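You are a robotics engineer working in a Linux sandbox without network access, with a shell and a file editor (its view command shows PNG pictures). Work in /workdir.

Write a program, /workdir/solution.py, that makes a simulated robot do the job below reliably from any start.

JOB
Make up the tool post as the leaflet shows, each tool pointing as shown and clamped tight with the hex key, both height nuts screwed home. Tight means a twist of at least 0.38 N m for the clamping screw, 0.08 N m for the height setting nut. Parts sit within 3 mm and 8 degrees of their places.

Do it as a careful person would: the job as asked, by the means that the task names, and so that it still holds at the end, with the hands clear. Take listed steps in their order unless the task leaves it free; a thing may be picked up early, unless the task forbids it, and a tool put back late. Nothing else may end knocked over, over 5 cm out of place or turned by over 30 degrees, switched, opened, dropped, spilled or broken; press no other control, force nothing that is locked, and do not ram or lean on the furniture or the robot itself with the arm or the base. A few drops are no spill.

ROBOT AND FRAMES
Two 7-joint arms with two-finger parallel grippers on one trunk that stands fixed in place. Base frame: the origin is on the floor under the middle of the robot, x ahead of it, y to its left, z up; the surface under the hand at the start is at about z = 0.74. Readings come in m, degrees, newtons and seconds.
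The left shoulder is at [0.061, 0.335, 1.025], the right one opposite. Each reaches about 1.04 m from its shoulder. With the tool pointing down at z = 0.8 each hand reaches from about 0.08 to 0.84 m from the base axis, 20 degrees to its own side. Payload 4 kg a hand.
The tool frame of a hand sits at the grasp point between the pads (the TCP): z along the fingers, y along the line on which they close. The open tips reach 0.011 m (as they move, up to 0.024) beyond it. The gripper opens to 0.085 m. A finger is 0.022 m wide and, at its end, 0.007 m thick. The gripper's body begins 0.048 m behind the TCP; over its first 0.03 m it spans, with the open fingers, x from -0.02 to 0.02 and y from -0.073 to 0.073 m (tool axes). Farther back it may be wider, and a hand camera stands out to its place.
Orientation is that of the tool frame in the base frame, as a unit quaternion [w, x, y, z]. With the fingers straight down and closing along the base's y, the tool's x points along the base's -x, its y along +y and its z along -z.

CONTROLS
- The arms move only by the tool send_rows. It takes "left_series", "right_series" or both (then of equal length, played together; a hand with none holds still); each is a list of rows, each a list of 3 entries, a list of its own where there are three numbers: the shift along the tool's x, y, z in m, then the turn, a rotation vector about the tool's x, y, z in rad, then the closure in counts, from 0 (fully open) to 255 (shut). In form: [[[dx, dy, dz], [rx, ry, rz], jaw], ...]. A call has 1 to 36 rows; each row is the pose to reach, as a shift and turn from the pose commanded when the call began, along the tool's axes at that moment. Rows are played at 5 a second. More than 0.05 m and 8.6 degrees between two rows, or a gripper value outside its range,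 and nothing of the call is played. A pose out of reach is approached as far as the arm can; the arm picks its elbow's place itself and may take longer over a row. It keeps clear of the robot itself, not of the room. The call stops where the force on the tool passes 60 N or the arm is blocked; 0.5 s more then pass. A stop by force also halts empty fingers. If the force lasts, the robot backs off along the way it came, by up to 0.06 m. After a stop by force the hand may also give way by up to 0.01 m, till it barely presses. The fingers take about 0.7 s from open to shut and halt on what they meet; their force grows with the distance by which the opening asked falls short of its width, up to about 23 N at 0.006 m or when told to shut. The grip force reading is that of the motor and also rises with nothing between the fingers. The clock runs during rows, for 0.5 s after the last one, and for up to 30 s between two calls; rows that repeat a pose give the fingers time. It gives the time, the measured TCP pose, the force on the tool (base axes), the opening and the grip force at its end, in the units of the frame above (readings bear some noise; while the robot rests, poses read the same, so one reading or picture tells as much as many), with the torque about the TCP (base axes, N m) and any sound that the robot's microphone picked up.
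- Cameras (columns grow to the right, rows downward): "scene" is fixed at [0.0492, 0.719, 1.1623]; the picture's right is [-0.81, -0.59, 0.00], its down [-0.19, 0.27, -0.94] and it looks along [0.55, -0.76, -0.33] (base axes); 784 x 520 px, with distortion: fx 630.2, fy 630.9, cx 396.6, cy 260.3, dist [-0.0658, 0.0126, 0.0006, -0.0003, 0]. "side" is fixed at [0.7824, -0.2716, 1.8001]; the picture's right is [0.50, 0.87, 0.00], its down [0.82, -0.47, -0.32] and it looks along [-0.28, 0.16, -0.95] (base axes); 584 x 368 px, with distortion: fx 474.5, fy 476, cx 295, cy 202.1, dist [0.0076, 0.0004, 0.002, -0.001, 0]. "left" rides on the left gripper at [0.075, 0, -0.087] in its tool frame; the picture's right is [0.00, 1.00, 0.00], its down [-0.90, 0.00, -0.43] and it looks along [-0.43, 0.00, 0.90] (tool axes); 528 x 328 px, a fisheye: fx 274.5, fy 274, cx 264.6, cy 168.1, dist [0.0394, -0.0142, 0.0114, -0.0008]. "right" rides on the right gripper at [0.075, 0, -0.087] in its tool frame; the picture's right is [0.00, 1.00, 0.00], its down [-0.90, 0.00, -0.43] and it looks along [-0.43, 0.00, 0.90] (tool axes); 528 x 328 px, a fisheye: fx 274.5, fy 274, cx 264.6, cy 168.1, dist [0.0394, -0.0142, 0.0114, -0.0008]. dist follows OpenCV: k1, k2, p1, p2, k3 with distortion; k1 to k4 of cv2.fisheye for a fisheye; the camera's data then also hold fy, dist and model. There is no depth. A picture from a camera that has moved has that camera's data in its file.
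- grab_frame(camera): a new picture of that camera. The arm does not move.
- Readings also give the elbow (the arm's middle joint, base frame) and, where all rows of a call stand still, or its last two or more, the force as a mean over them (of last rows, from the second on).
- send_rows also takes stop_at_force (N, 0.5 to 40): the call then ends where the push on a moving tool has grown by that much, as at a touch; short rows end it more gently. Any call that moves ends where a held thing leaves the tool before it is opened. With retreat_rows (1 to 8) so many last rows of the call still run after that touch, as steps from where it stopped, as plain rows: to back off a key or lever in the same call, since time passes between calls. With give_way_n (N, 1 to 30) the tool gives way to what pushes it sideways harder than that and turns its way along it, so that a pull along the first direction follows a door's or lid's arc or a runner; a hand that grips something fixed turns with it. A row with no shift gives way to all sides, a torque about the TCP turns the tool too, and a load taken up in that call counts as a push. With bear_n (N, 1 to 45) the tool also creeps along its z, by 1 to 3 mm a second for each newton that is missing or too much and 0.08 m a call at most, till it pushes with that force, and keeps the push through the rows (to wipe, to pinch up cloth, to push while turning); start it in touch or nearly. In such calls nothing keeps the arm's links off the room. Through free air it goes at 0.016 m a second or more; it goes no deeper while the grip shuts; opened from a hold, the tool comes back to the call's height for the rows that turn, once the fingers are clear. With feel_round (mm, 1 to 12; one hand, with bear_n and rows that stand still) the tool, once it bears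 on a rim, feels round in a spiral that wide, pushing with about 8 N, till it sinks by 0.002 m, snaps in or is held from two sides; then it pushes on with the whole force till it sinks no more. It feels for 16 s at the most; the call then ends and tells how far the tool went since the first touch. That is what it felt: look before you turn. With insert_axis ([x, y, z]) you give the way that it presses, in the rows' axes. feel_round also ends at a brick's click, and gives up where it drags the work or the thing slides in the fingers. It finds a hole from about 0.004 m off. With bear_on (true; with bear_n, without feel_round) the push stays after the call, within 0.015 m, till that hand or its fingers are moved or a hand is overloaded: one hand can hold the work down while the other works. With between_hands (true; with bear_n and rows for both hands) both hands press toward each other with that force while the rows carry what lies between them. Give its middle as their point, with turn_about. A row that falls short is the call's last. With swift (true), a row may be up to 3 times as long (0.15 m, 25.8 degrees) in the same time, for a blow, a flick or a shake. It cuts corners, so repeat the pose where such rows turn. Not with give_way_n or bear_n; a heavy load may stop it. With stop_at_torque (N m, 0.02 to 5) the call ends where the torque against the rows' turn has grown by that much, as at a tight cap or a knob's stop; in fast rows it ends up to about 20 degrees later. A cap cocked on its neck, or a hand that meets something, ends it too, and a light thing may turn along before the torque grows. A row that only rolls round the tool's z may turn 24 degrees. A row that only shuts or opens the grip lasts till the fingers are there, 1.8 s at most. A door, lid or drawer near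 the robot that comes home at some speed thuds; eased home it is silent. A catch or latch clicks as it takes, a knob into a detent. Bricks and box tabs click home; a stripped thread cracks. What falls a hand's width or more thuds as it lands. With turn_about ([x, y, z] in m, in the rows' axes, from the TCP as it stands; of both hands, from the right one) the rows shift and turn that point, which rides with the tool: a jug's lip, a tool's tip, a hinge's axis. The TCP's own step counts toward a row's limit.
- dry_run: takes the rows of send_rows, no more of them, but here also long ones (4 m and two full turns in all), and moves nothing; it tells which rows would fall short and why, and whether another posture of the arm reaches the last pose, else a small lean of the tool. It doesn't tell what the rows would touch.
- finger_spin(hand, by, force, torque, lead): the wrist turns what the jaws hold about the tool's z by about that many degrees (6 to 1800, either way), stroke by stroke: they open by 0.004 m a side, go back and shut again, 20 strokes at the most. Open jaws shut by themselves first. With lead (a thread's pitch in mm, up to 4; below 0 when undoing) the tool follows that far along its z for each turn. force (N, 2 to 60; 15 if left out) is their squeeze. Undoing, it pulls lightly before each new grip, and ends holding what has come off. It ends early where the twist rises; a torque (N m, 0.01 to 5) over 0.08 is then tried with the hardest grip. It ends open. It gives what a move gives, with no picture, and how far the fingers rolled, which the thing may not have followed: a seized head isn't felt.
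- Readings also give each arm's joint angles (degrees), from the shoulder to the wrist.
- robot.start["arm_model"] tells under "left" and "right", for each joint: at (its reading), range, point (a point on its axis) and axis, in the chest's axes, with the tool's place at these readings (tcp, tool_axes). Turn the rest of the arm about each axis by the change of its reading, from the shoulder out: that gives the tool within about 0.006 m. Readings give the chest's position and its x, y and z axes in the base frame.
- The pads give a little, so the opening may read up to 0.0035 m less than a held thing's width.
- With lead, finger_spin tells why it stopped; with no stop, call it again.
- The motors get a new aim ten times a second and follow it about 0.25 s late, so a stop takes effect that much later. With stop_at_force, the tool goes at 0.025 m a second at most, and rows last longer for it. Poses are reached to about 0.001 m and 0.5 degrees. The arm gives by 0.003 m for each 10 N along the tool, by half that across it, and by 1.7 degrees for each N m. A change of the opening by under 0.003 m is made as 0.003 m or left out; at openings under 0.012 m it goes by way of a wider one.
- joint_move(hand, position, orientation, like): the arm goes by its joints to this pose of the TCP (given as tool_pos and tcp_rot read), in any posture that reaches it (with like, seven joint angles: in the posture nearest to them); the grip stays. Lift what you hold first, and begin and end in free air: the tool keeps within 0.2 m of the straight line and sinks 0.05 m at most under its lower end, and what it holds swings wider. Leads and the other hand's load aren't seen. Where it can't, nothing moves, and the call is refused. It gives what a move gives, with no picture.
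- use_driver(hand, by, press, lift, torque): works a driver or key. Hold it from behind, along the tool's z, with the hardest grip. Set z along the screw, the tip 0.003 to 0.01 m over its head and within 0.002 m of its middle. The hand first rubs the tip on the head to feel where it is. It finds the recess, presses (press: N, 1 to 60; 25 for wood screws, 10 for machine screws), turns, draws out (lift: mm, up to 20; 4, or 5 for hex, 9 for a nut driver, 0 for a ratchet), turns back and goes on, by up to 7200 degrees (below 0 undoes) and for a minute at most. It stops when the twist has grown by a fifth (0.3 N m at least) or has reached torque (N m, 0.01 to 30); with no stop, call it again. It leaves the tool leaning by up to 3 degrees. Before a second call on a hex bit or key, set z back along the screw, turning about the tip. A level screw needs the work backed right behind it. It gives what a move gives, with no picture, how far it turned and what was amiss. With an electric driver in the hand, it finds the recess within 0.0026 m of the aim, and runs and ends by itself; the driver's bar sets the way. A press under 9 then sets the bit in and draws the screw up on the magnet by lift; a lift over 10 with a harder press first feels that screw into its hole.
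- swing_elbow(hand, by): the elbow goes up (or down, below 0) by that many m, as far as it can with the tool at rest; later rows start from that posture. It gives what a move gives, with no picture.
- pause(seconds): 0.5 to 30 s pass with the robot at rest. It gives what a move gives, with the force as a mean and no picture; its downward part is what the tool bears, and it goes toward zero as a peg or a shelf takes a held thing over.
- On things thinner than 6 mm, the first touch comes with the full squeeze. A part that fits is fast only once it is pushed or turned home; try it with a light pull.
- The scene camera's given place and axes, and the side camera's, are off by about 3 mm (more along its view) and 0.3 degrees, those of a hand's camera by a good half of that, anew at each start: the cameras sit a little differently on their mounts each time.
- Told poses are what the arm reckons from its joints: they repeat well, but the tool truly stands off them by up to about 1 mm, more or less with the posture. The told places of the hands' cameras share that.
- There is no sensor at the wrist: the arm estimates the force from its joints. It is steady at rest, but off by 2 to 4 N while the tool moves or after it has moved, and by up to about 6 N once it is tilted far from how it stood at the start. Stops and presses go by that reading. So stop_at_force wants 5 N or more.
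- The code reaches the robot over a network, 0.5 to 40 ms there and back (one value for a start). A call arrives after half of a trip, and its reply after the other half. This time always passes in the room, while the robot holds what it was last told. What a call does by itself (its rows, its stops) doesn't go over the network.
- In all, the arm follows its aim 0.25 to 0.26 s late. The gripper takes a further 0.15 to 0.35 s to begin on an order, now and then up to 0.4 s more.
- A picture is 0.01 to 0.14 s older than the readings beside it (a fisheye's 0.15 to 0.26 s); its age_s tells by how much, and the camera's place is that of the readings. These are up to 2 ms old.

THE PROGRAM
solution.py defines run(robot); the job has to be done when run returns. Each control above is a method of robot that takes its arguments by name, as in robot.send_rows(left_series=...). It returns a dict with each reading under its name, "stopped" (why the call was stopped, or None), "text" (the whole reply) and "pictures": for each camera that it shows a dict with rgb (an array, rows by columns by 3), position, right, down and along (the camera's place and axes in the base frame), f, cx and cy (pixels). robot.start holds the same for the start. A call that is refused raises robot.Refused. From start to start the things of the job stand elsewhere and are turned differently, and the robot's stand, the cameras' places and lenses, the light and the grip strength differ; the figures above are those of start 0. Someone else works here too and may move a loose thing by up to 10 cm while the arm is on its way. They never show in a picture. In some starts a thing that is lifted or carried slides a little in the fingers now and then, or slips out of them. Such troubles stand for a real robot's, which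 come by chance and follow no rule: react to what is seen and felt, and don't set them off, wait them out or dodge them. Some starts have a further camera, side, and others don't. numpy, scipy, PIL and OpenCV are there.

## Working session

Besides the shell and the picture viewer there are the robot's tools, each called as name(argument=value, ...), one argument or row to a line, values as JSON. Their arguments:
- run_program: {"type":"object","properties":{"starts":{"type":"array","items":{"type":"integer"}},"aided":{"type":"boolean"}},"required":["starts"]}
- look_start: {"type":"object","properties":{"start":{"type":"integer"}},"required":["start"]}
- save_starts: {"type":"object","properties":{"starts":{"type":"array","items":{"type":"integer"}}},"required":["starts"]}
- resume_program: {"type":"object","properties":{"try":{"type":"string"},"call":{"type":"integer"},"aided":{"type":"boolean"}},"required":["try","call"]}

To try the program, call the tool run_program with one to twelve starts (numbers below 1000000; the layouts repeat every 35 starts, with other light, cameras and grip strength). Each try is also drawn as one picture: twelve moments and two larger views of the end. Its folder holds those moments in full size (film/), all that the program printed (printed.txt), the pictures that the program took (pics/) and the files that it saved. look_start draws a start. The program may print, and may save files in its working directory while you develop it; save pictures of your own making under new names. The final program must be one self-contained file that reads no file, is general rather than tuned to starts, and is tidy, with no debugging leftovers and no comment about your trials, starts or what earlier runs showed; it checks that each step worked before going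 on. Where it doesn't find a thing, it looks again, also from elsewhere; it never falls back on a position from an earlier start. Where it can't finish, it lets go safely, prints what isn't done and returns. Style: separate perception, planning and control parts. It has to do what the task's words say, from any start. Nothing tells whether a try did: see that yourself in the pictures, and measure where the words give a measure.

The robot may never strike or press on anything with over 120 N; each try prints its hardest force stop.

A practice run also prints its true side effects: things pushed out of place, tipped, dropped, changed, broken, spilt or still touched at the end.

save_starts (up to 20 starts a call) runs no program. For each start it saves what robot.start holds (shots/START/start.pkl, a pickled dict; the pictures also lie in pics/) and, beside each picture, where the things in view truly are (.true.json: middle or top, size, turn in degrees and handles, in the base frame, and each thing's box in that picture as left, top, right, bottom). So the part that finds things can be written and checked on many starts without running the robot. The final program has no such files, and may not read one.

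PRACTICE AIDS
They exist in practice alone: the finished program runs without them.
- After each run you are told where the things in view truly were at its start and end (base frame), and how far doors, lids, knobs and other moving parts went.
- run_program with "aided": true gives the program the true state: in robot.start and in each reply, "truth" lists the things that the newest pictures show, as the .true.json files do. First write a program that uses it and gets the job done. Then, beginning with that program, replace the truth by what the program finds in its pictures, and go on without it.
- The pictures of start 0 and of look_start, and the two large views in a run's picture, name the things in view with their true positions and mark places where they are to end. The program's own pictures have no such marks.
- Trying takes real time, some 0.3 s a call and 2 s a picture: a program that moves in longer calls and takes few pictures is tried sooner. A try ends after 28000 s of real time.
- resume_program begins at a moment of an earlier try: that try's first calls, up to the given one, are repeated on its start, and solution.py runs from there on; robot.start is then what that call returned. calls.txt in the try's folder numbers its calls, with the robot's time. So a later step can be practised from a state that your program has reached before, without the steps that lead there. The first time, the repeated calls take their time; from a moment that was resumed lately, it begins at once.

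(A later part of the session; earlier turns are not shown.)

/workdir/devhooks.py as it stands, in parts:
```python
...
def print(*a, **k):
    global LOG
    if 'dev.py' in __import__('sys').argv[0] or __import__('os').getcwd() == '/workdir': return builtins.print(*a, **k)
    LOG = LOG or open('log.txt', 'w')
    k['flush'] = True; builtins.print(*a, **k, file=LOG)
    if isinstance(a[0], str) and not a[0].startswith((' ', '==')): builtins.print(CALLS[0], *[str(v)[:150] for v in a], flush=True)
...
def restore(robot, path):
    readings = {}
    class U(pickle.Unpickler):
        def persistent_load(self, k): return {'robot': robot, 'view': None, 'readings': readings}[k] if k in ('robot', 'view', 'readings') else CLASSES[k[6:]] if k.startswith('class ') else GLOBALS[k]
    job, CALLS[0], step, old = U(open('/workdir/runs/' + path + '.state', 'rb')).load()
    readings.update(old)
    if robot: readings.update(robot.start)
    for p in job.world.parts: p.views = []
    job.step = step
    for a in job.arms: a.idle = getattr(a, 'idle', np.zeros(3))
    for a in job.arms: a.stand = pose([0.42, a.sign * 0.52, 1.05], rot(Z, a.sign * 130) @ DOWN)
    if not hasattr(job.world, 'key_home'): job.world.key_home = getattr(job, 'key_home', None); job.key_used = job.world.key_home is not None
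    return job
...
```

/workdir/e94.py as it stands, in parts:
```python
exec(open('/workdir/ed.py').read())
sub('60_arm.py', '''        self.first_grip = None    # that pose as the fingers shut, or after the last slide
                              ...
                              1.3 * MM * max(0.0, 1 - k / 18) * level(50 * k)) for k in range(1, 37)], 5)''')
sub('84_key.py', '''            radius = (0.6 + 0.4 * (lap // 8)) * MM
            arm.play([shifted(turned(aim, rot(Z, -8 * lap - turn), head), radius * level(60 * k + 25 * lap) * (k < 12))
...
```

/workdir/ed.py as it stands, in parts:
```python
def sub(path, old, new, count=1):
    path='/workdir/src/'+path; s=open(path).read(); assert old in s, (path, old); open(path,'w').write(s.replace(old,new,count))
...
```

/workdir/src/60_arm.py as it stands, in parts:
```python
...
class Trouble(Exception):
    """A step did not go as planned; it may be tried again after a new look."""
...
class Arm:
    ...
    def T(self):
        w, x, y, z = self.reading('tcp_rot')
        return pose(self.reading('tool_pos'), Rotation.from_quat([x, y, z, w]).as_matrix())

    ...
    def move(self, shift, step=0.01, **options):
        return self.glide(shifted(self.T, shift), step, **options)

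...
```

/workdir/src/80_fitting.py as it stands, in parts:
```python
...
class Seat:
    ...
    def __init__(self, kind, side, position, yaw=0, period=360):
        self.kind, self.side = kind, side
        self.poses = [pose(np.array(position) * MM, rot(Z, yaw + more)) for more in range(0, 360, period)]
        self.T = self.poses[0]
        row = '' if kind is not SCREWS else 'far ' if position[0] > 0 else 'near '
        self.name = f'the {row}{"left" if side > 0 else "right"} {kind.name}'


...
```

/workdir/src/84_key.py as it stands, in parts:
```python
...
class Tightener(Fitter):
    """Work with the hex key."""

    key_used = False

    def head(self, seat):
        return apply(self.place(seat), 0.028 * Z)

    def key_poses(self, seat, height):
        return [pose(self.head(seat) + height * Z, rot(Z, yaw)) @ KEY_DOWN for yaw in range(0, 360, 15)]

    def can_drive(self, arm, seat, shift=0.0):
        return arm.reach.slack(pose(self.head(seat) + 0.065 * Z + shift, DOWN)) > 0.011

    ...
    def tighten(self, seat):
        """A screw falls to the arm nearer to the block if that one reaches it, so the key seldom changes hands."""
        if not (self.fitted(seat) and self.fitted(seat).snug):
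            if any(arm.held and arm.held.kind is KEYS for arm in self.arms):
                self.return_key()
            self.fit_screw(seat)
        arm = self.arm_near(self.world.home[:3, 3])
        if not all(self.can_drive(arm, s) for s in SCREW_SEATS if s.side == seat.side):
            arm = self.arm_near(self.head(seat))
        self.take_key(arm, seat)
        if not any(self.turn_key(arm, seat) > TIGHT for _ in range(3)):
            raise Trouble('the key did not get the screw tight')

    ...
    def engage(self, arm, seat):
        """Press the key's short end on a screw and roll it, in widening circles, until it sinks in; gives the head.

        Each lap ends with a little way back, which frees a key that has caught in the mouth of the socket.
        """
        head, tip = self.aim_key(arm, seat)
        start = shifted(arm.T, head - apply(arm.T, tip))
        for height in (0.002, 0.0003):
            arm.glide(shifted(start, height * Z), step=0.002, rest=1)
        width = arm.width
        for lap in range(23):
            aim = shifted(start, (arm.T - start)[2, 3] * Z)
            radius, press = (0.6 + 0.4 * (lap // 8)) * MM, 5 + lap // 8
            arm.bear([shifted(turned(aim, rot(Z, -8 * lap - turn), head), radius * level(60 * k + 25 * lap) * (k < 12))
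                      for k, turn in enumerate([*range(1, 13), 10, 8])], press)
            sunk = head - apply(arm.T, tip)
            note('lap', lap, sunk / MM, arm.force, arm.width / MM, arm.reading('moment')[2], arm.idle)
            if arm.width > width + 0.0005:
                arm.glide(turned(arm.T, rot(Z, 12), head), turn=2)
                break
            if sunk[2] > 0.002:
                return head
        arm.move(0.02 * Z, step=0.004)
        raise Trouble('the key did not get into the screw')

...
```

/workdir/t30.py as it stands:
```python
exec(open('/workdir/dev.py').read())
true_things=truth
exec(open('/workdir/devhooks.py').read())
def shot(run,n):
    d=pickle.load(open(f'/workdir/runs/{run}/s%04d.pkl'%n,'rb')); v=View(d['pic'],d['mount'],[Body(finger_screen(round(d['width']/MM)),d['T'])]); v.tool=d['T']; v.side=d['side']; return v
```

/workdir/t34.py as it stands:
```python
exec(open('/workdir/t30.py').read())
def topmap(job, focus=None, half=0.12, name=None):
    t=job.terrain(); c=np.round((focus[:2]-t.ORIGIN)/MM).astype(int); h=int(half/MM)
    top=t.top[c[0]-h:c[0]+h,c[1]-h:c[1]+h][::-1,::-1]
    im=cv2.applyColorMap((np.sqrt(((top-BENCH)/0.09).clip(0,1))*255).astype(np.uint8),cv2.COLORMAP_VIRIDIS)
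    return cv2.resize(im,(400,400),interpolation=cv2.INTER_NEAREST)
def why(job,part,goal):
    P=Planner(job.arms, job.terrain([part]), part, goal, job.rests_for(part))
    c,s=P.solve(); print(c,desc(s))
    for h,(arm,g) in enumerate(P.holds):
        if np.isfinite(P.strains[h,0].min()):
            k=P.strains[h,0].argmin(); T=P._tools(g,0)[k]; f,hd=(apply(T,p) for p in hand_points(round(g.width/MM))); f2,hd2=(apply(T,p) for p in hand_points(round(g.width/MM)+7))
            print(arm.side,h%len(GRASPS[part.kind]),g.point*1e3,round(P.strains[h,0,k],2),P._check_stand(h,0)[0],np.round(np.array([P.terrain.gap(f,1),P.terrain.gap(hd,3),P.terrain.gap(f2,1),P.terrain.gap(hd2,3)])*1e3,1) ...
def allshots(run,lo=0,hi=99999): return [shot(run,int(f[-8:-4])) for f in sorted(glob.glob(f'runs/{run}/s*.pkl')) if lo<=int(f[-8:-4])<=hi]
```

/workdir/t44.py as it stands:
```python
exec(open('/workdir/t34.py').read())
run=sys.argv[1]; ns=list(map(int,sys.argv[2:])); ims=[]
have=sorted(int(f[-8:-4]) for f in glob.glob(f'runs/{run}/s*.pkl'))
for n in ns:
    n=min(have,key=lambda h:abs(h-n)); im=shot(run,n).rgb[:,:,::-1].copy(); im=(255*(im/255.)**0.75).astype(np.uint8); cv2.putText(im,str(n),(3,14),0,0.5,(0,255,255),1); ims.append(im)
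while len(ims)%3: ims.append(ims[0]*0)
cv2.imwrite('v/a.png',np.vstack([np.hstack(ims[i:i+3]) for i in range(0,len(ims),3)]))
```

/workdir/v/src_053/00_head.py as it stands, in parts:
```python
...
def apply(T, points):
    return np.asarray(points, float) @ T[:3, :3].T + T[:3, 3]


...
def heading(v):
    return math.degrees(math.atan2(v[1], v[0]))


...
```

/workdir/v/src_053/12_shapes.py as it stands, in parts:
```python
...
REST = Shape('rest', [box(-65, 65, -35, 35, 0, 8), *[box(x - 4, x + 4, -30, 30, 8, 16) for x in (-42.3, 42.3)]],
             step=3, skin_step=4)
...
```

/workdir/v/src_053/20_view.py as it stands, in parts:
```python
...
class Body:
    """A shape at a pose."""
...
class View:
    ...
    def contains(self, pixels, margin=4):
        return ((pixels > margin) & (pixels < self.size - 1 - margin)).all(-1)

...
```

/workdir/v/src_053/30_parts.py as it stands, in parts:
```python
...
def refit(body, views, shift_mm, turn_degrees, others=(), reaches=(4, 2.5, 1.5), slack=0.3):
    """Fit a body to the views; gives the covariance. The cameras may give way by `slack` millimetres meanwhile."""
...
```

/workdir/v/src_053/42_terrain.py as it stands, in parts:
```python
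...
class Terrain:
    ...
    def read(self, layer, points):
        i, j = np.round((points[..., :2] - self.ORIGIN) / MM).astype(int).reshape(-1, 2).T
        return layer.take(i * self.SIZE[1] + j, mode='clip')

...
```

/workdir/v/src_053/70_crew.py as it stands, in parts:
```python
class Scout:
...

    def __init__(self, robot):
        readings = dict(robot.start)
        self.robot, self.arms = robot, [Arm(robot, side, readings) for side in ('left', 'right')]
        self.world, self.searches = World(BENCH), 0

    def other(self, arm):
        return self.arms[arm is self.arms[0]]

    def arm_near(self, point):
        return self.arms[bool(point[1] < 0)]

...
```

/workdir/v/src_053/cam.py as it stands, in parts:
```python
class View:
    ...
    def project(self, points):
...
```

```bash
cd /workdir && cat t88.py; cat src/32_key.py; grep -n "grab_frame" runs/053_start75/calls.txt | awk -F: '{print $2}' | awk '$1>1440{printf "%s ", $1}'; ls runs/053_start75/pics | grep png | awk -F_ '$1>1440' | tr '\n' ' '
```

```text
exec(open('/workdir/t34.py').read())
def pics(run):
    fs=sorted(glob.glob(f'runs/{run}/pics/*.json'),key=lambda f:int(os.path.basename(f).split('_')[0]))
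    fs=[f for f in fs if 'true' not in f]
    grabs=[int(l.split()[0]) for l in open(f'runs/{run}/calls.txt') if 'grab' in l]
    return fs,grabs
def PV(f,mount=np.eye(4)):
    d=json.load(open(f)); d['rgb']=cv2.imread(f[:-5]+'.png')[:,:,::-1].copy(); v=View(d,mount); v.tool=v.told@inverse(CAMERA); v.side='left' if 'left' in f else 'right'; return v
if __name__=='__main__' and len(sys.argv)>1 and sys.argv[0].endswith('t88.py'):
    run=sys.argv[1]; fs,grabs=pics(run); print(len(fs),len(grabs),fs[:6])
    fs=fs[-len(grabs):]; ims=[]
    for n in map(int,sys.argv[2:]):
        k=int(np.argmin(abs(np.array(grabs)-n))); v=PV(fs[k]); im=v.rgb[:,:,::-1].copy(); im=(255*(im/255.)**0.7).astype(np.uint8)
        if os.environ.get('Z'): im=cv2.resize(im[110:260,190:340],(528,528),interpolation=cv2.INTER_CUBIC)
        cv2.putText(im,f'{grabs[k]} {v.side}',(3,14),0,0.5,(0,255,255),1); ims.append(im); print(grabs[k],fs[k],v.tool[:3,3])
    while len(ims)%3: ims.append(ims[0]*0)
    cv2.imwrite('v/a.png',np.vstack([np.hstack(ims[i:i+3]) for i in range(0,len(ims),3)]))


class DarkLines:
    """A grid in space that tells where the views agree on a dark line as thin as the key."""

    CELL = 2.5 * MM

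    def __init__(self, views, others, low, high):
        self.low = low
        points = np.stack(np.meshgrid(*map(np.arange, low, high, [self.CELL] * 3), indexing='ij'), -1)
        darks = [self._darkness(view, points) for view in views]
        total = sum(dark.astype(np.float32) for dark in darks)
        likely = total >= min(1.2, total.max())
        spots, seen = points[likely], []
        for view in views:
            pixels = view.project(spots)
            fresh = ndimage.map_coordinates(view.fresh, pixels.T[::-1], order=0).astype(np.float32)
            seen.append(fresh * view.contains(pixels) * ~view.hidden(spots, others))
        worth = sum(dark[likely] * clear for dark, clear in zip(darks, seen)) / (sum(seen) + 0.7)
        solid = np.zeros(likely.shape, bool)
        for body in others:
            for sheet, filled in zip(points, solid):
                near = np.linalg.norm(sheet - body.middle, axis=-1) < body.shape.radius + 0.002
                filled[near] |= body.depth(sheet[near]) < 0.0012 if near.any() else False
        self.worth = np.zeros(likely.shape, np.float32)
        self.worth[likely] = worth = worth * ~solid[likely]
        self.peaks = spots[np.argsort(-worth)[:800]]
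        roofed = np.logical_or.accumulate(solid[..., ::-1], -1)[..., ::-1] & ~solid
        self.worth[roofed] = self.worth[roofed].clip(0.4)    # there the key would be out of sight

    @staticmethod
    def _darkness(view, points):
        size = int(0.02 * view.focal[0] / np.linalg.norm(view.eye - points.mean((0, 1, 2)))) | 1
        disc = cv2.getStructuringElement(cv2.MORPH_ELLIPSE, (size, size))
        lines = np.clip(cv2.morphologyEx(view.tint[..., 0], cv2.MORPH_BLACKHAT, disc) / 0.6, 0, 1)
        lines = cv2.GaussianBlur(lines, (0, 0), size / 16)
        sheets = [view.sample(lines, pixels) * view.contains(pixels) for pixels in map(view.project, points)]
        return np.array(sheets, np.float16)

    def at(self, points):
        return ndimage.map_coordinates(self.worth, np.moveaxis((points - self.low) / self.CELL, -1, 0), order=1)

    def bars(self, length, count):
        """The darkest straight stretches of a length, well apart: the middle and the direction of each."""
        pairs = self.peaks[np.random.default_rng(0).integers(len(self.peaks), size=(6000, 2))]
        pairs = pairs[abs(np.linalg.norm(pairs[:, 1] - pairs[:, 0], axis=1) - 0.6 * length) < 0.4 * length]
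        ways = unit(pairs[:, 1] - pairs[:, 0])
        lines = pairs.mean(1)[:, None] + np.linspace(-length, length, 61)[:, None] * ways[:, None]
        scores = ndimage.uniform_filter1d(self.at(lines), 30, mode='constant')
        middles, scores = lines[np.arange(len(lines)), scores.argmax(1)], scores.max(1)
        while count and scores.any():
            k, count = scores.argmax(), count - 1
            yield middles[k], ways[k]
            apart = np.linalg.norm(np.cross(middles - middles[k], ways[k]), axis=1)
            scores[(apart < 0.005) & (abs(ways @ ways[k]) > 0.98)] = 0


def key_guesses(lines):
    """Poses of the key whose long arm lies along a dark line, the darkest first, and no two alike."""
    guesses, taken = [], []
    for (middle, way), sign in itertools.product(lines.bars(0.084, 6), BOTH):
        poses = [pose(middle, frame(sign * way, [3, 5, 7])) @ pose(-slide * MM * Z, rot(Z, roll))
                 for slide in range(12, 75, 3) for roll in range(0, 360, 10)]
        scores = lines.at(np.array([apply(T, KEY_LINE) for T in poses])).mean(1)
        guesses.append((scores.max(), poses[scores.argmax()]))
    for score, T in sorted(guesses, key=lambda guess: -guess[0]):
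        if score > 0.35 and all(np.linalg.norm(apply(T - other, KEY_LINE), axis=1).max() > 0.01 for other in taken):
            taken.append(T)
    return taken


def find_key(views, others, bench, low, high, areas):
    """The key, however it lies or leans between two corners; None if the views do not show it."""
    for view in views:
        view.discount(others, areas, [body.shape for body in others])
    keys, size = [], high[:2] - low[:2]
    tiles = np.ceil(size / 0.27)
    for tile in np.ndindex(*tiles.astype(int)):
        middle = np.r_[low[:2] + size * (np.array(tile) + 0.5) / tiles, bench]
        near = [view for view in views if np.linalg.norm((view.eye - middle)[:2]) < 0.33]
        if len(near) < 2:
            continue
        lines = DarkLines(near, others, middle - [0.165, 0.165, 0], middle + [0.165, 0.165, 0.13])
        for T in key_guesses(lines)[:6]:
            key = Part(KEYS, T)
            key.views = best_views(views, key, 5, others)
            locate(key, key.views, others, bench)
            key.evidence = agreement(key, key.views, others)[1]
            darkness = lines.at(apply(key.T, KEY_LINE)).mean()
            key.worth = key.match + 0.5 * darkness - 0.1 * (not borne(key, others, bench, 0.004))
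            keys.append(key)
    note('key fits', [(float(round(k.worth, 2)), float(round(k.match, 2)), round(k.evidence), np.round(k.middle / MM).tolist()) for k in keys])
    keys = [key for key in keys if key.match > 0.55 and key.worth > 0.8 and key.evidence > 30]
    return max(keys, key=lambda key: key.worth + key.evidence / 500, default=None)
1444 1447 1466 1469 1505 1507 1514 1520 1530 1534 1538 1541 1544 1547 1550 1553 1556 1559 1564 1567 1570 1573 1576 1579 1582 1585 1588 1592 1599 1601 1608 1613 1616 1649 1652 1688 1690 1697 1703 1714 1718 1724 1728 1735 1737 1744 1749 1752 1785 1788 1809 1811 1818 1824 1834 1838 1842 1845 1848 1851 1854 1857 1860 1863 1868 1871 1874 1877 1880 1883 1886 1889 1892 1896 1903 1905 1912 1917 1920 1953 1956 1992 1994 2001 2007 2017 2021 1459_right.png 1461_right.png 1468_right.png 1475_right.png 1485_left.png 1489_left.png 1495_right.png 1499_right.png 1506_left.png 1508_left.png 1515_left.png 1520_left.png 1523_left.png 1542_left.png 1545_left.png 1581_right.png 1583_right.png 1591_right.png 1597_right.png 1607_left.png 1611_left.png 1615_left.png 1618_left.png 1621_left.png 1624_left.png 1627_left.png 1630_left.png 1633_left.png 1636_left.png 1641_right.png 1644_right.png 1647_right.png 1650_right.png 1653_right.png 1656_right.png 1659_right.png 1662_right.png 1665_right.png 1669_right.png 1676_left.png 1678_left.png 1685_left.png 1690_left.png 1693_left.png 1726_left.png 1729_left.png 1766_right.png 1768_right.png 1775_right.png 1781_right.png 1792_left.png 1796_left.png 1802_right.png 1806_right.png 1813_left.png 1815_left.png 1822_left.png 1827_left.png 1830_left.png 1864_left.png 1867_left.png 1888_right.png 1890_right.png 1897_right.png 1903_right.png 1913_left.png 1917_left.png 1921_left.png 1924_left.png 1927_left.png 1930_left.png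 1933_left.png 1936_left.png 1939_left.png 1942_left.png 1947_right.png 1950_right.png 1953_right.png 1956_right.png 1959_right.png 1962_right.png 1965_right.png 1968_right.png 1971_right.png 1975_right.png 1982_left.png 1984_left.png 1991_left.png 1996_left.png 1999_left.png 2033_left.png 2036_left.png 2072_right.png 2074_right.png 2081_right.png 2087_right.png 2097_left.png 2101_left.png 
```

```bash
cd /workdir && python3 t88.py 053_start75 1466 1469 1613 1616 1749 1752 1917 1920 1956 && grep -n "def find_key_tip" -A26 src/30_parts.py; grep -n "def find_head" -A22 src/30_parts.py
```

```text
318 314 ['runs/053_start75/pics/000_left.json', 'runs/053_start75/pics/000_scene.json', 'runs/053_start75/pics/000_side.json', 'runs/053_start75/pics/000_right.json', 'runs/053_start75/pics/009_left.json', 'runs/053_start75/pics/013_left.json']
1466 runs/053_start75/pics/1542_left.json [ 0.63 -0.04  0.88]
1469 runs/053_start75/pics/1545_left.json [ 0.63 -0.04  0.88]
1613 runs/053_start75/pics/1690_left.json [ 0.63 -0.04  0.88]
1616 runs/053_start75/pics/1693_left.json [ 0.63 -0.04  0.88]
1749 runs/053_start75/pics/1827_left.json [ 0.63 -0.04  0.88]
1752 runs/053_start75/pics/1830_left.json [ 0.63 -0.04  0.88]
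1917 runs/053_start75/pics/1996_left.json [ 0.63 -0.04  0.88]
1920 runs/053_start75/pics/1999_left.json [ 0.63 -0.04  0.88]
1956 runs/053_start75/pics/2036_left.json [ 0.63 -0.04  0.88]
195:def find_key_tip(views, guess):
196-    """Where the key's dark end stands out beyond the pads, in the tool frame and level with the guess; or None."""
197-    corners = np.array([(1.73, -3, -12), (1.73, -3, 0), (3.46, 0, 0), (1.73, 3, 0), (1.73, 3, -12)]) * MM
198-    rim = np.linspace(corners[:-1], corners[1:], 10, axis=1)[:, 1:-1]
199-    pads = np.linspace([(11, -4.1, 8), (11, 4.1, 8)], [(11, -4.1, 22), (11, 4.1, 22)], 8, axis=1) * MM
200-    outward = np.array([-Y, level(-30), level(30), Y, -Y, Y])[:, None] * 0.6 * MM
201-    tips = guess + grid_points((-0.004, 0.004), (-0.0025, 0.0025), 0.1 * MM, 0).reshape(-1, 1, 1, 3)
202-    points, scores = np.concatenate([tips + rim, tips * Y + pads], 1), 0
203-    for view in views:
204-        sides = (view.project(apply(view.tool, points + s * outward)).reshape(len(tips), -1, 2) for s in BOTH)
205-        outer, inner = (view.sample(view.tint, pixels) for pixels in sides)
206-        scores = scores + (outer - inner)[..., 0].clip(-0.5, 0.8).reshape(points.shape[:3]).mean(2) / len(views)
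207-    best = scores.sum(1).argmax()
208-    note('tip', tips[best, 0, 0] / MM, scores[best])
209-    return tips[best, 0, 0] if scores[best, 1:3].mean() > 0.2 else None
210-
211-
212-def agreement(body, views, others=()):
213-    """The share of a body's edges that the pictures show, and their length in millimetres beyond chance."""
214-    traces = [Trace(body, view, 2, others) for view in views]
215-    fresh = [view.fresh[tuple(np.round(t.pixels).astype(int).T[::-1])] for view, t in zip(views, traces)]
216-    total = sum(t.length @ f for t, f in zip(traces, fresh))
217-    if total < 20:
218-        return 0.0, 0.0
219-    share = sum(t.match() * f @ t.length for t, f in zip(traces, fresh)) / total
220-    return share, (share - 0.3) * np.mean([f.sum() for f in fresh]) * body.shape.step / MM
221-
178:def find_head(view, T):
179-    """The middle of the top of a screw that stands about at the pose T; None if the view does not show it."""
180-    top = Body(SCREW_TOP, T)
181-    refit(top, [view], (1.5, 1.5, 0.01), 0.01, (), (5, 3, 2, 1.5), slack=0.01)
182-    return apply(top.T, 0.028 * Z) if top.match > 0.5 else None
183-
184-
185-def find_turn(view, T):
186-    """By how much a spindle's head is turned from the pose T; 30 degrees, the most, if the view does not show it."""
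187-    tops = [Body(SPINDLE_TOP, T @ pose(rotation=rot(Z, yaw))) for yaw in (-20, 0, 20)]
188-    for top in tops:
189-        refit(top, [view], (1.5, 1.5, 0.01), (0.01, 0.01, 12), (), (5, 3, 2, 1.5))
190-    best = max(tops, key=lambda top: top.match)
191-    note('turn', wrap(6 * heading((inverse(T) @ best.T)[:3, 0])) / 6, best.match)
192-    return wrap(6 * heading((inverse(T) @ best.T)[:3, 0])) / 6 if best.match > 0.45 else 30
193-
194-
195-def find_key_tip(views, guess):
196-    """Where the key's dark end stands out beyond the pads, in the tool frame and level with the guess; or None."""
197-    corners = np.array([(1.73, -3, -12), (1.73, -3, 0), (3.46, 0, 0), (1.73, 3, 0), (1.73, 3, -12)]) * MM
198-    rim = np.linspace(corners[:-1], corners[1:], 10, axis=1)[:, 1:-1]
199-    pads = np.linspace([(11, -4.1, 8), (11, 4.1, 8)], [(11, -4.1, 22), (11, 4.1, 22)], 8, axis=1) * MM
200-    outward = np.array([-Y, level(-30), level(30), Y, -Y, Y])[:, None] * 0.6 * MM
```

View /workdir/v/a.png

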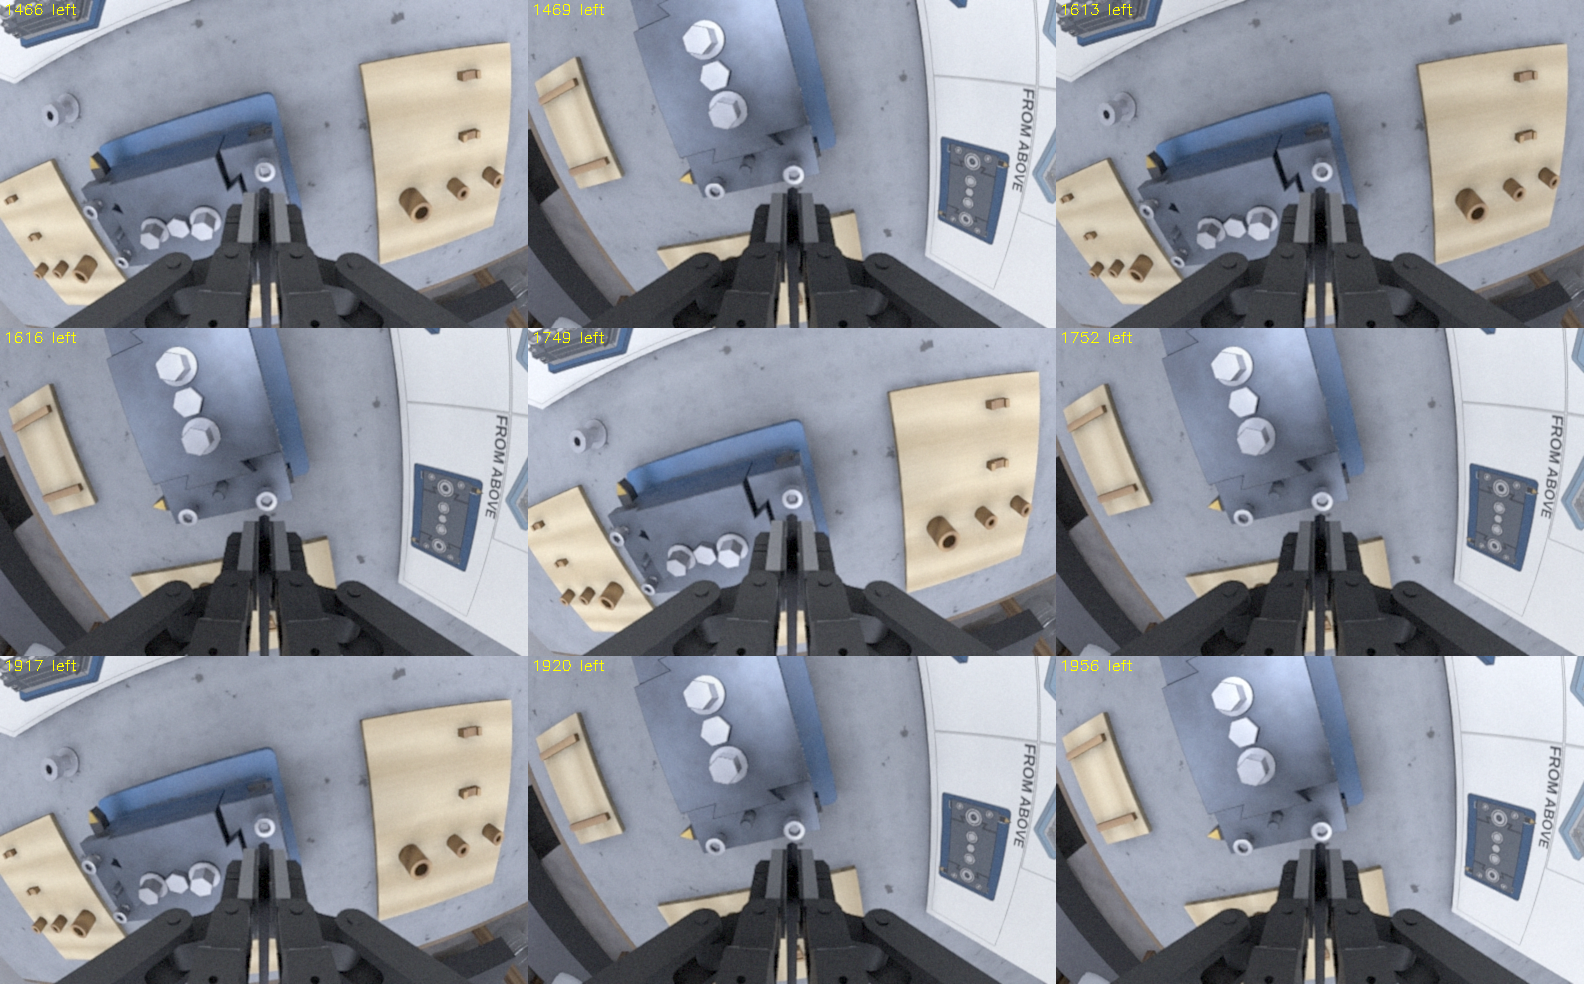

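```bash
cd /workdir && grep -n "DRIFT\|survey\| block \[\|^==" runs/055_start75/log.txt | cut -c1-200 | head -40; ls runs/055_start75/o029* runs/055_start75/s029* runs/055_start75/s023*; sed -n '/trial 0/,/trial 2/p' runs/055_start15/log.txt | cut -c1-200
```

```text
1:== 0 find the things 0 t 0.0 wall 0 cpu 1
3:   78 survey {} 3 [604.71  30.85 739.87] 
4:   79 DRIFT  block [  0.3  -0.9   0.1 -90. ]
5:== 79 draw the block within reach 0 t 94.1 wall 248 cpu 151
6:== 80 fit the right holder 0 t 94.1 wall 249 cpu 151
14:   99 block [-0.28  0.65 -0.  ] 0.73 
28:== 109 fit the right holder 1 t 185.5 wall 299 cpu 155
30:   113 block [-0.58 -0.33 -0.  ] 0.69 
35:   125 DRIFT  right holder [0.2 1.1 0.4 0. ]
36:== 125 fit the right tool 0 t 210.7 wall 317 cpu 157
52:   167 block [ 0.97 -0.27  0.  ] 0.78 
58:   186 block [ 0.11 -0.02  0.  ] 0.7 
61:   187 DRIFT  right tool [-0.2  0.4  0.8  1. ]
62:== 187 fit the far right screw 0 t 291.7 wall 376 cpu 163
70:   204 block [-0.2  -0.18  0.  ] 0.67 
80:   227 DRIFT  block [  7.3  -6.9   0.1 -86. ]; far right screw [ 3.8  1.6 -0.   0. ]; right holder [ 3.8  0.1  0.4 -1. ]; right tool [3.8 0.4 0.8 0. ]
81:== 227 take key 0 t 537.8 wall 537 cpu 167
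84:== 237 take key 1 t 553.4 wall 550 cpu 170
97:== 289 tighten the far right screw 0 t 625.2 wall 610 cpu 177
100:   297 block [0. 0. 0.] 0.1 
104:   315 block [-0.21 -0.39  0.  ] 0.65 
113:   332 block [ 0.02 -0.03  0.  ] 0.65 
121:== 344 again 0 t 708.3 wall 700 cpu 181
135:   403 block [-0.18  0.09  0.  ] 0.64 
144:   419 block [0.4  0.02 0.  ] 0.66 
153:   435 block [ 0.09 -0.11  0.  ] 0.65 
163:   452 block [-0.25  0.18  0.  ] 0.65 
173:   469 block [0.08 0.07 0.  ] 0.65 
runs/055_start75/o0297_block.jpg
runs/055_start75/s0233.pkl
runs/055_start75/s0236.pkl
runs/055_start75/s0294.pkl
runs/055_start75/s0297.pkl
trial 0 old
   244 plan key place l g0 tilt0
failed: a key is not where it should be, idle [-0.1  0.3 -0.6]
== 249 again 0 t 569.4 wall 464 cpu 70
   275 found [('key', array([ 544.77, -106.04,  748.75]), np.float64(0.85))] {} 
trial 1 new
   275 plan key pick r g3 tilt6 | pass l g0 tilt55 @[0.4  0.   0.99] | place l g0 tilt0
   282 inspect key [-0.43 -0.24 -1.24] 0.82 TRUE [-0.11 -6.49  0.35] yaw 47.0 -43 tilt 172 97.1 
   282 plan key pick r g11 tilt7 | pass l g0 tilt55 @[0.41 0.   0.98] | place l g0 tilt0
   286 hover [0.69 0.14 0.28] 0.89 TRUE [-0.67 -6.61  0.19] yaw 47.0 -42 tilt 172 97.3 
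   289 took 7.0 6.9 40.7 -0.51 
   291 gauge [-0.01  1.31 -0.13] [-0.25  0.21 -0.69] 0.43 TRUE [ 1.01 -6.39 -0.33] yaw 47.0 -41 tilt 172 97.4 
   291 plan key pass l g0 tilt55 @[0.41 0.   0.98] | place l g0 tilt0
   299 gauge [ 0.85  1.1  -0.6 ] [ 0.28 -0.74  1.81] 0.71 TRUE [-3.61  1.49 -0.13] yaw 0.0 -122 tilt 124 127.7 
   303 took 5.9 6.0 [ 1.5  1.3 -0.2] [-1.4 -0.2 -1.7] 
   306 gauge [-0.01 -0.06  0.06] [-0.01 -0.03  0.31] 0.7 TRUE [-4.51  0.86 -0.02] yaw 0.0 -122 tilt 124 127.5 
   306 plan key place l g0 tilt0
   314 block [ 0.12 -0.62  0.  ] 0.61 
   314 tip [-1.3   0.6  42.15] [0.55 0.75 0.66 0.33 0.51 0.52] 
  # 316 681.2 send_rows ['stopped in row 8 (left hand): force'] [-1.   0.2  2.7]
  # 317 682.5 send_rows ['stopped in row 4 (left hand): force'] [-1.1  0.4  2.7]
   317 rim 0.22 error [-0.52  0.09  0.  ] [-0.14  0.24  0.  ] [-0.91  0.52 42.36] 
   321 lap 0 [-0.55  0.81  0.2 ] [0.3 1.4 5. ] 5.9 -0.04 [-0.2  0.4  1.8] 
   322 lap 1 [0.25 0.1  5.01] [0.  0.2 5.9] 5.9 -0.07 [-0.2  0.4  1.8] 
engaged after 47 calls, idle [-0.2  0.4  1.8]
trial 2 old
```

```bash
cd /workdir && python3 t44.py 055_start75 233 236 294 297 312 315
```

```text
(no output)
```

View /workdir/v/a.png

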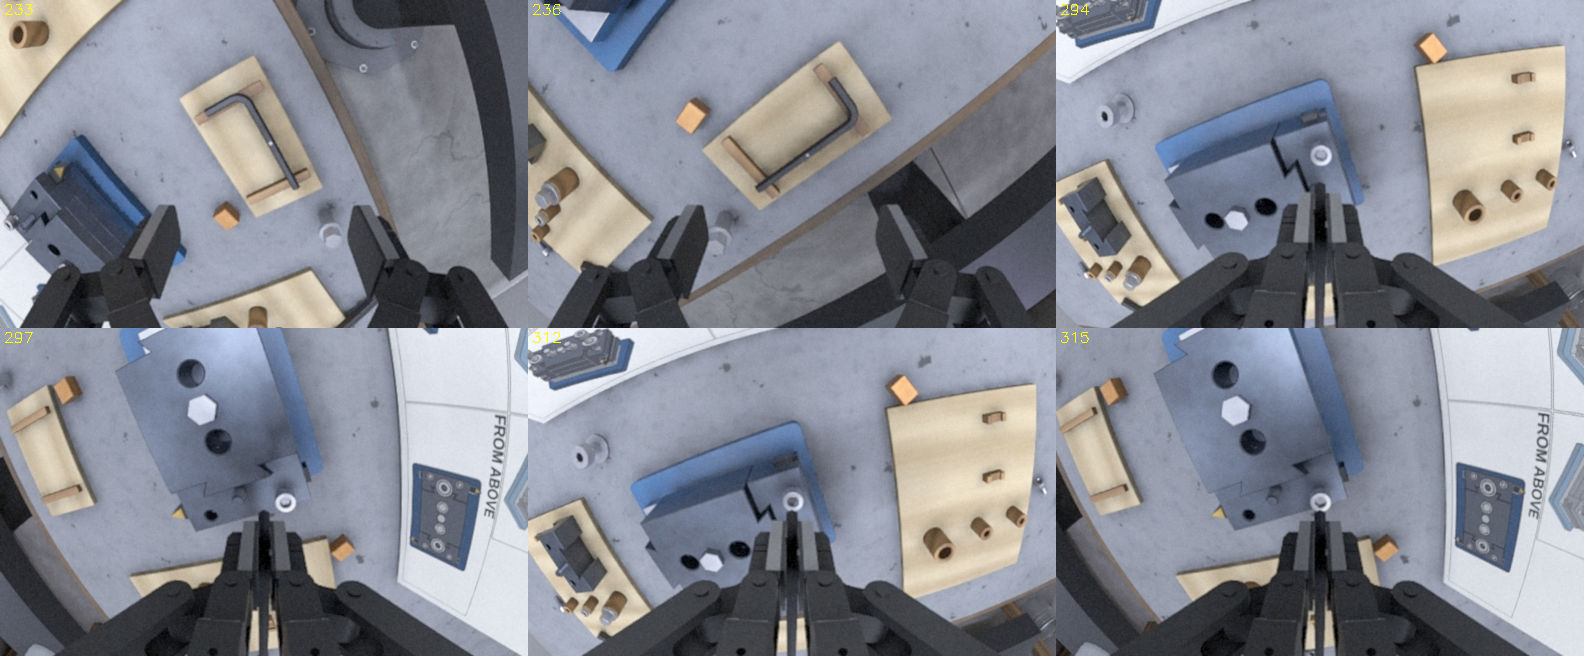

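```bash
cd /workdir && sed -n 14,81p runs/055_start75/log.txt | cut -c1-260; grep -h "DRIFT" runs/05[0-4]_*/log.txt | grep "block" | awk '{print}' | cut -c1-120 | wc -l
```

```text
   99 block [-0.28  0.65 -0.  ] 0.73 
   99 slid? 0.56 0.58 
   99 gauge [-0.17 -0.51 -0.06] [0.34 0.5  0.14] 0.56 TRUE [ 1.86  0.41 -0.02] yaw -90.0 -90 tilt 1 0.8 
  # 101 159.6 send_rows ['stopped in row 4 (left hand): force'] [ 2.9  0.2 -3.4]
   101 insert [  0.7  -59.88  75.33] 39.03 
  # 102 174.3 send_rows ['the left tool went since the first touch: [0.0046, -0.0002, -0.0095]', 'stopped in row 10 (left hand): it sank and bears again, or is held from two sides'] [ 0.   0.4 -1.4]
   102 felt [  3.54 -60.83  65.82] 29.52 
  # 103 175.5 send_rows ['stopped in row 4 (left hand): force'] [-0.5  1.  -1.2]
  # 104 176.7 send_rows ['stopped in row 3 (left hand): force'] [-0.9  1.2 -1. ]
  # 105 181.2 send_rows ['the left tool went since the first touch: [-0.0033, 0.0002, -0.0061]', 'stopped in row 10 (left hand): it sank and bears again, or is held from two sides'] [-1.  -1.6 -1.9]
   105 felt [ -0.04 -61.34  59.67] 23.37 
  # 106 182.4 send_rows ['stopped in row 3 (left hand): force'] [-1.5 -1.4 -1.9]
  # 107 183.6 send_rows ['stopped in row 3 (left hand): force'] [-1.5 -1.5 -2.1]
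fit the right holder: the holder did not go in
== 109 fit the right holder 1 t 185.5 wall 299 cpu 155
   109 plan holder place l g0 tilt0
   113 block [-0.58 -0.33 -0.  ] 0.69 
   113 slid? 0.57 0.59 
   113 gauge [0.44 0.1  0.19] [-0.29 -1.28 -0.41] 0.57 TRUE [2.32 0.54 1.69] yaw -91.0 -90 tilt 2 1.2 
   115 insert [  0.29 -60.47  36.42] 0.12 
   123 height 0.55 [-5.2 -5.2 16.5] 
   125 DRIFT  right holder [0.2 1.1 0.4 0. ]
== 125 fit the right tool 0 t 210.7 wall 317 cpu 157
   125 plan tool pick r g14 tilt1 | put r g14 tilt0 @[ 0.62 -0.38  0.74] | pick r g0 tilt0 | place r g0 tilt0
   133 inspect tool [-0.33 -0.25 -0.16] 0.73 TRUE [-0.88  1.31 -0.53] yaw -102.0 168 tilt 0 0.1 
   133 plan tool pick r g14 tilt0 | put r g14 tilt0 @[ 0.62 -0.38  0.74] | pick r g0 tilt0 | place r g0 tilt0
   136 hover [-0.6   0.01  0.09] 0.73 TRUE [-0.32  1.32 -0.53] yaw -102.0 168 tilt 0 0.2 
   138 took 12.1 11.9 25.1 0.39 
   140 gauge [-0.11  0.08  0.01] [0.02 0.92 0.08] 0.71 TRUE [-0.65  1.22 -0.05] yaw -102.0 168 tilt 0 1.0 
   140 plan tool put r g14 tilt0 @[ 0.62 -0.38  0.74] | pick r g0 tilt0 | place r g0 tilt0
   144 gauge [ 0.97 -0.65  0.23] [-0.07 -0.71  0.07] 0.75 TRUE [-0.15  0.17  0.37] yaw 0.0 -90 tilt 1 0.8 
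   148 plan tool pick r g0 tilt0 | place r g0 tilt0
   155 inspect tool [-0.08 -0.05  0.08] 0.83 TRUE [ 0.09  0.03 -0.57] yaw 0.0 -90 tilt 0 0.2 
   155 plan tool pick r g0 tilt0 | place r g0 tilt0
   159 hover [ 0.02 -0.28  0.1 ] 0.73 TRUE [-0.06  0.31 -0.69] yaw 0.0 -90 tilt 0 0.2 
   161 took 12.1 11.8 23.9 0.39 
   163 gauge [-0.05 -0.3  -0.46] [-0.09  0.9   0.14] 0.77 TRUE [0.23 0.82 0.4 ] yaw 0.0 -90 tilt 0 0.8 
   163 plan tool place r g0 tilt0
   167 block [ 0.97 -0.27  0.  ] 0.78 
   167 gauge [-0.41  0.25  0.39] [-0.01 -0.9  -0.05] 0.74 TRUE [-0.22 -0.45 -2.04] yaw -90.0 -180 tilt 2 0.2 
  # 170 270.5 send_rows ['stopped in row 2 (right hand): force'] [-0.7 -1.6  0.5]
   170 bed 0.86 1.33 [-0.7 -1.6  0.5] 
   175 slot 0 0.4 [-34.38 -67.41  40.1 ] 12.1 [-0.1 -4.2  0.1] 
   182 nudged [ 0.54  0.59 -0.2 ] [-0.7 -0.6  0.6] 4.7 
   186 block [ 0.11 -0.02  0.  ] 0.7 
   186 examine [-1.61 -0.78  0.01] 0.71 TRUE [1.38 0.39 0.82] yaw -89.0 179 tilt 0 0.3 
   186 insert shows 1.0 
   187 DRIFT  right tool [-0.2  0.4  0.8  1. ]
== 187 fit the far right screw 0 t 291.7 wall 376 cpu 163
   187 plan screw pick r g0 tilt0 | place r g0 tilt0
   193 inspect screw [-0.5  -0.28  0.27] 0.8 TRUE [ 0.07 -0.26  0.17] yaw -90.0 0 tilt 0 0.0 
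   193 plan screw pick r g0 tilt0 | place r g0 tilt0
   196 hover [ 0.13  0.11 -0.02] 0.79 TRUE [-0.06 -0.38  0.18] yaw -90.0 -154 tilt 0 0.0 
   198 took 13.3 13.0 24.7 0.68 
   200 gauge [-0.44 -0.14 -0.1 ] [ 0.06 -0.51 -0.  ] 0.69 TRUE [-0.19  0.56  0.17] yaw -90.0 -154 tilt 0 0.5 
   200 plan screw place r g0 tilt0
   204 block [-0.2  -0.18  0.  ] 0.67 
   204 slid? 0.56 0.57 
   204 gauge [0.23 0.08 0.04] [-0.17  0.37  0.  ] 0.56 TRUE [-0.03  0.64  0.49] yaw -55.0 -120 tilt 1 0.9 
   206 insert [ 25.9  -69.01  59.68] 1.18 
  # 211 383.6 finger_spin ['fingers rolled: 830.0', 'strokes: 6'] [1.  0.3 0.3]
  # 212 453.8 finger_spin ['fingers rolled: 910.0', 'strokes: 6'] [ 0.2 -1.2  1.8]
  # 213 521.8 finger_spin ['fingers rolled: 398.0', 'strokes: 4', 'stopped: the grip shut on nothing'] [-0.8 -0.4  0.7]
   219 height -1.98 [-1.6 -2.7  9.1] 
  # 225 536.9 send_rows ['stopped in row 2 (right hand): force'] [ 0.5 -1.2  2.1]
   225 height 0.01 [ 0.5 -1.2  2.1] 
   227 DRIFT  block [  7.3  -6.9   0.1 -86. ]; far right screw [ 3.8  1.6 -0.   0. ]; right holder [ 3.8  0.1  0.4 -1. ]; right tool [3.8 0.4 0.8 0. ]
== 227 take key 0 t 537.8 wall 537 cpu 167
67
```

```bash
cd /workdir && sed -n 1,14p runs/055_start75/log.txt | cut -c1-220; ls runs/055_start75/s0*.pkl | sed 's/.*s0*//; s/.pkl//' | tr '\n' ' '; python3 - <<'E'
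exec(open('/workdir/t34.py').read())
job=restore(None,'055_start75/c0080')
rest=job.world.rest
print(rest.T[:3,3], heading(rest.T[:3,0]))
for f in sorted(glob.glob('runs/055_start75/s0*.pkl')):
    n=int(f[-8:-4]); v=shot('055_start75',n)
    if n>260: break
    if not v.contains(v.project(apply(rest.T,rest.shape.corners))).mean()>0.7: continue
    b=Body(REST,rest.T); refit(b,[v],(10,10,0.1),(0,0,5),(),(14,9,6,3,1.5))
    print(n,v.side,((b.T-rest.T)[:3,3]*1e3).round(1),round(b.match,2))
E
```

```text
== 0 find the things 0 t 0.0 wall 0 cpu 1
   78 key fits [(0.44, 0.37, 1, [523.0, -300.0, 743.0]), (0.03, 0.12, -13, [607.0, -51.0, 744.0]), (0.32, 0.23, -9, [433.0, -56.0, 796.0]), (-0.02, 0.08, -11, [615.0, -51.0, 743.0]), (0.14, 0.09, -42, [600.0, -252.0, 766
   78 survey {} 3 [604.71  30.85 739.87] 
   79 DRIFT  block [  0.3  -0.9   0.1 -90. ]
== 79 draw the block within reach 0 t 94.1 wall 248 cpu 151
== 80 fit the right holder 0 t 94.1 wall 249 cpu 151
   80 plan holder pick l g0 tilt0 | place l g0 tilt0
   88 inspect holder [-0.9  -0.06 -0.42] 0.59 TRUE [ 1.23 -0.39  0.44] yaw -112.0 -112 tilt 0 0.1 
   88 plan holder pick l g0 tilt0 | place l g0 tilt0
   91 hover [-0.04  0.38  0.01] 0.56 TRUE [ 1.09 -0.71  0.5 ] yaw -112.0 -111 tilt 0 0.3 
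   93 took 7.7 7.3 24.9 0.47 
   95 gauge [-0.21  0.87 -0.05] [-0.18 -0.15 -0.15] 0.66 TRUE [ 2.05 -0.38  0.6 ] yaw -112.0 -111 tilt 0 0.4 
   95 plan holder place l g0 tilt0
   99 block [-0.28  0.65 -0.  ] 0.73 
7 10 13 16 19 22 25 28 31 34 37 40 45 48 51 54 57 60 63 66 69 72 75 78 85 88 91 95 99 113 129 133 136 140 144 151 155 159 163 167 186 190 193 196 200 204 233 236 240 243 246 249 252 255 258 262 268 272 279 281 288 294 297 300 303 306 309 312 315 329 332 350 353 356 359 362 365 368 372 376 380 386 388 395 400 403 416 419 432 435 449 452 466 469 [0.42 0.03 0.74] 88.28835601070135
13 left [-0.   0.9 -0. ] 0.76
16 left [-0.8  0.6  0. ] 0.67
25 left [0. 0. 0.] 0.0
31 left [-1.5 -0.5 -0. ] 0.81
34 left [ 0.3  0.6 -0. ] 0.84
37 left [-0.6  2.  -0. ] 0.78
40 left [-2.4  1.  -0.1] 0.75
48 right [ 2.  2. -0.] 0.68
51 right [ 1.2  1.6 -0. ] 0.87
54 right [1.9 0.8 0. ] 0.73
63 right [0. 0. 0.] 0.0
69 right [-1.1 -0.4  0.1] 0.81
72 right [ 0.1 -0.8  0. ] 0.91
75 right [-0.   1.1 -0. ] 0.84
78 right [-1.5  1.   0. ] 0.82
85 left [-1.6 -0.4 -0. ] 0.78
88 left [-0.5  0.9 -0. ] 0.74
91 left [-0.6  0.8 -0. ] 0.79
95 left [-0.8  0.8 -0. ] 0.78
99 left [1.5 0.9 0. ] 0.71
113 left [-1.1  0.5 -0. ] 0.56
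167 right [1.6 0.2 0. ] 0.83
186 right [-0.6 -0.  -0.1] 0.72
204 right [-0.8 -0.2 -0.1] 0.77
233 left [-0.4  0.2 -0.1] 0.78
236 left [-1.2  0.5 -0.1] 0.74
240 left [-1.1  0.3 -0. ] 0.79
243 left [-0.9  0.3  0. ] 0.69
246 left [-0.4  0.5 -0.1] 0.82
249 left [-0.8  0.4 -0. ] 0.83
252 left [-1. -0. -0.] 0.78
255 left [-1.   1.1 -0.1] 0.74
258 left [-0.5  0.7 -0. ] 0.68
```

```bash
cd /workdir && cat > e95.py <<'E'
exec(open('/workdir/ed.py').read())
sub('84_key.py', '''    key_used = False

''', '''    def __init__(self, robot):
        super().__init__(robot)
        self.key_used = False
        self.misses = collections.Counter()    # for each arm, how often it did not get the key into a screw

''')
sub('84_key.py', '''        """A screw falls to the arm nearer to the block if that one reaches it, so the key seldom changes hands."""
''', '''        """A screw falls to the arm nearer to the block if that one reaches it, so the key seldom changes hands.

        Where an arm keeps missing the socket, the other one takes over.
        """
''')
sub('84_key.py', '''            arm = self.arm_near(self.head(seat))
        self.take_key''', '''            arm = self.arm_near(self.head(seat))
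        if self.misses[arm] > self.misses[self.other(arm)] + 2 and self.can_drive(self.other(arm), seat):
            arm = self.other(arm)
        self.take_key''')
sub('84_key.py', '''        arm.move(0.02 * Z, step=0.004)
        raise Trouble('the key did not get into the screw')''', '''        self.misses[arm] += 1
        arm.move(0.02 * Z, step=0.004)
        raise Trouble('the key did not get into the screw')''')
E
python3 e95.py; sed -i "s/^    job.step = step/    job.step = step; job.misses = getattr(job, 'misses', collections.Counter())/" devhooks.py; sed -n '/def run_down/,$p' src/80_fitting.py; cat src/35_world.py | sed -n 1,80p
```

```text
    def run_down(self, part, height, depth, **options):
        """Spin a screw or a nut down with the finger tips, `depth` below its top, until it bears.

        `height` is how far it has to go, if that is known. A screw also bears if it is down and the fingers slip on it.
        """
        length = part.shape.corners[:, 2].max()
        for _ in range(4):
            top, stopped = apply(self.place(part.seat), length * Z), None
            arm = self.arm_near(top)
            if height is not None:
                loose = part.kind is SCREWS and height > 0.006
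                width = GRASPS[part.kind][0].width + SLACK * (1 + loose)
                grip = self.upright(arm, top + (height - depth) * Z, width, but=[part])
                there = [a for a in self.arms if angle(a.T[:3, 2], -Z) < 5 and a.distance(grip) < 0.004]
                if there:
                    arm = there[0]
                else:
                    self.go(arm, shifted(grip, 0.02 * Z), width)
                    self.sight(arm.look())
                    top, before = apply(self.place(part.seat), length * Z), top
                    arm.push(shifted(grip, top - before), 8)
                if loose:
                    self.stand_up(arm, width)
                stopped = next(filter(None, (arm.twirl(1500, **options) for _ in range(4))), None)
                arm.move(0.02 * Z)
            slipping = 'shut on nothing' in (stopped or '') or not stopped and height is not None and height < 0.0015
            height = self.feel_height(arm, top)
            if height < -0.003:
                raise Missing(part)
            if (stopped and 'nothing' not in stopped and height < 0.0015
                    or part.kind is SCREWS and slipping and height < 0.0008):
                part.snug = True
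                return
        raise Trouble(f'the {part.kind.name} did not run down its thread')


class World:
    """What is known of the bench and the things on it."""

    def __init__(self, bench):
        self.bench, self.front = bench, None
        self.block, self.leaflet, self.fixtures, self.parts = None, None, [], []
        self.home = None        # where the block stood at first
        self.key_home = None    # where the key belongs

    def lacking(self):
        return {kind: kind.count - sum(part.kind is kind for part in self.parts) for kind in KINDS}

    def bounds(self):
        """The corners of the part of the bench that belongs to the job."""
        return self.home[:3, 3] - [0.3, 0.55, 0], self.home[:3, 3] + [0.26, 0.55, 0]

    def move_block(self, T):
        for part in self.parts:
            if part.seat:
                part.T = T @ inverse(self.block.T) @ part.T
        self.block.T = T

    def track_block(self, view):
        """Follow small moves of the block; tells whether the picture shows it."""
        block = Body(BLOCK, self.block.T)
        refit(block, [view], (2, 2, 0.01), (0.01, 0.01, 1), self.parts, (6, 4, 2.5, 1.5), slack=0.2)
        self.block.match = block.match    # dev
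        if block.match > 0.45:
            self.move_block(block.T)
        return block.match > 0.45

    @property
    def rest(self):
        return next((body for body in self.fixtures if body.shape is REST), None)

    def note_key_home(self, key):
        """Take the key's pose as its place, unless it has left its rest since it was first seen."""
        if self.key_home is None or self.rest is None or np.linalg.norm(key.middle - self.rest.middle) < 0.028:
            self.key_home = key.T

    def bodies(self, but=()):
        return [b for b in (self.block, *self.fixtures, *self.parts) if b and b not in but]

    def obstacles(self, but=()):
        return self.bodies(but) + ([self.leaflet, Body(LEAFLET_STAND, self.leaflet.T)] if self.leaflet else [])

    def blind_areas(self):
        """The leaflet and the floor before the bench, where no part is to be looked for."""
        areas = [np.array([(self.front + 0.003 - x, y, self.bench) for x, y in ((0, -1), (0, 1), (0.4, 1), (0.4, -1))])]
        if self.leaflet:
            edges = (-0.002 * LEAFLET_UP, 0.3 * LEAFLET_UP, 0.2 * X)
            areas += [apply(self.leaflet.T, [a - 0.222 * Y, a + 0.222 * Y, b + 0.222 * Y, b - 0.222 * Y])
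                      for a, b in itertools.combinations(edges, 2)]
        return areas

    def around(self, offset, half):
        """Cells of the bench about a spot given from the block."""
        cells = self.block.T[:3, 3] + offset + grid_points((-half, half), (-half, half), 0.003, 0).reshape(-1, 3)
        cells[:, 2] = self.bench
        return cells

    def find_block(self, views, near):
        relief = Relief(views, self.bench, near - 0.16, near + 0.16)
        cells = near + grid_points((-0.04, 0.04), (-0.04, 0.04), 0.002, 0).reshape(-1, 3)
        block = find_fixture(relief, views, BLOCK, cells, range(-30, 31))
        if block:
            self.move_block(shifted(block.T, (self.block.T - block.T)[2, 3] * Z))
        return block is not None

    def find_fixtures(self, views):
        middle = self.block.T[:3, 3]
        relief = Relief(views, self.bench, middle - [0.33, 0.45, 0], middle + [0.2, 0.45, 0], 15)
        self.front = relief.front_edge(middle[0] - 0.2)
        boards = [find_fixture(relief, views, BOARDS[side], self.around([-0.05, side * 0.245, 0], 0.07), range(-25, 26),
                               [self.block]) for side in BOTH]
        self.fixtures = [board for board in boards if board]
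        cells = relief.cells([BOARD_TOP], WOOD, -1)
        cells = cells[(cells[:, 0] > self.front) & outside(cells, self.bodies(), 0.02)]
```

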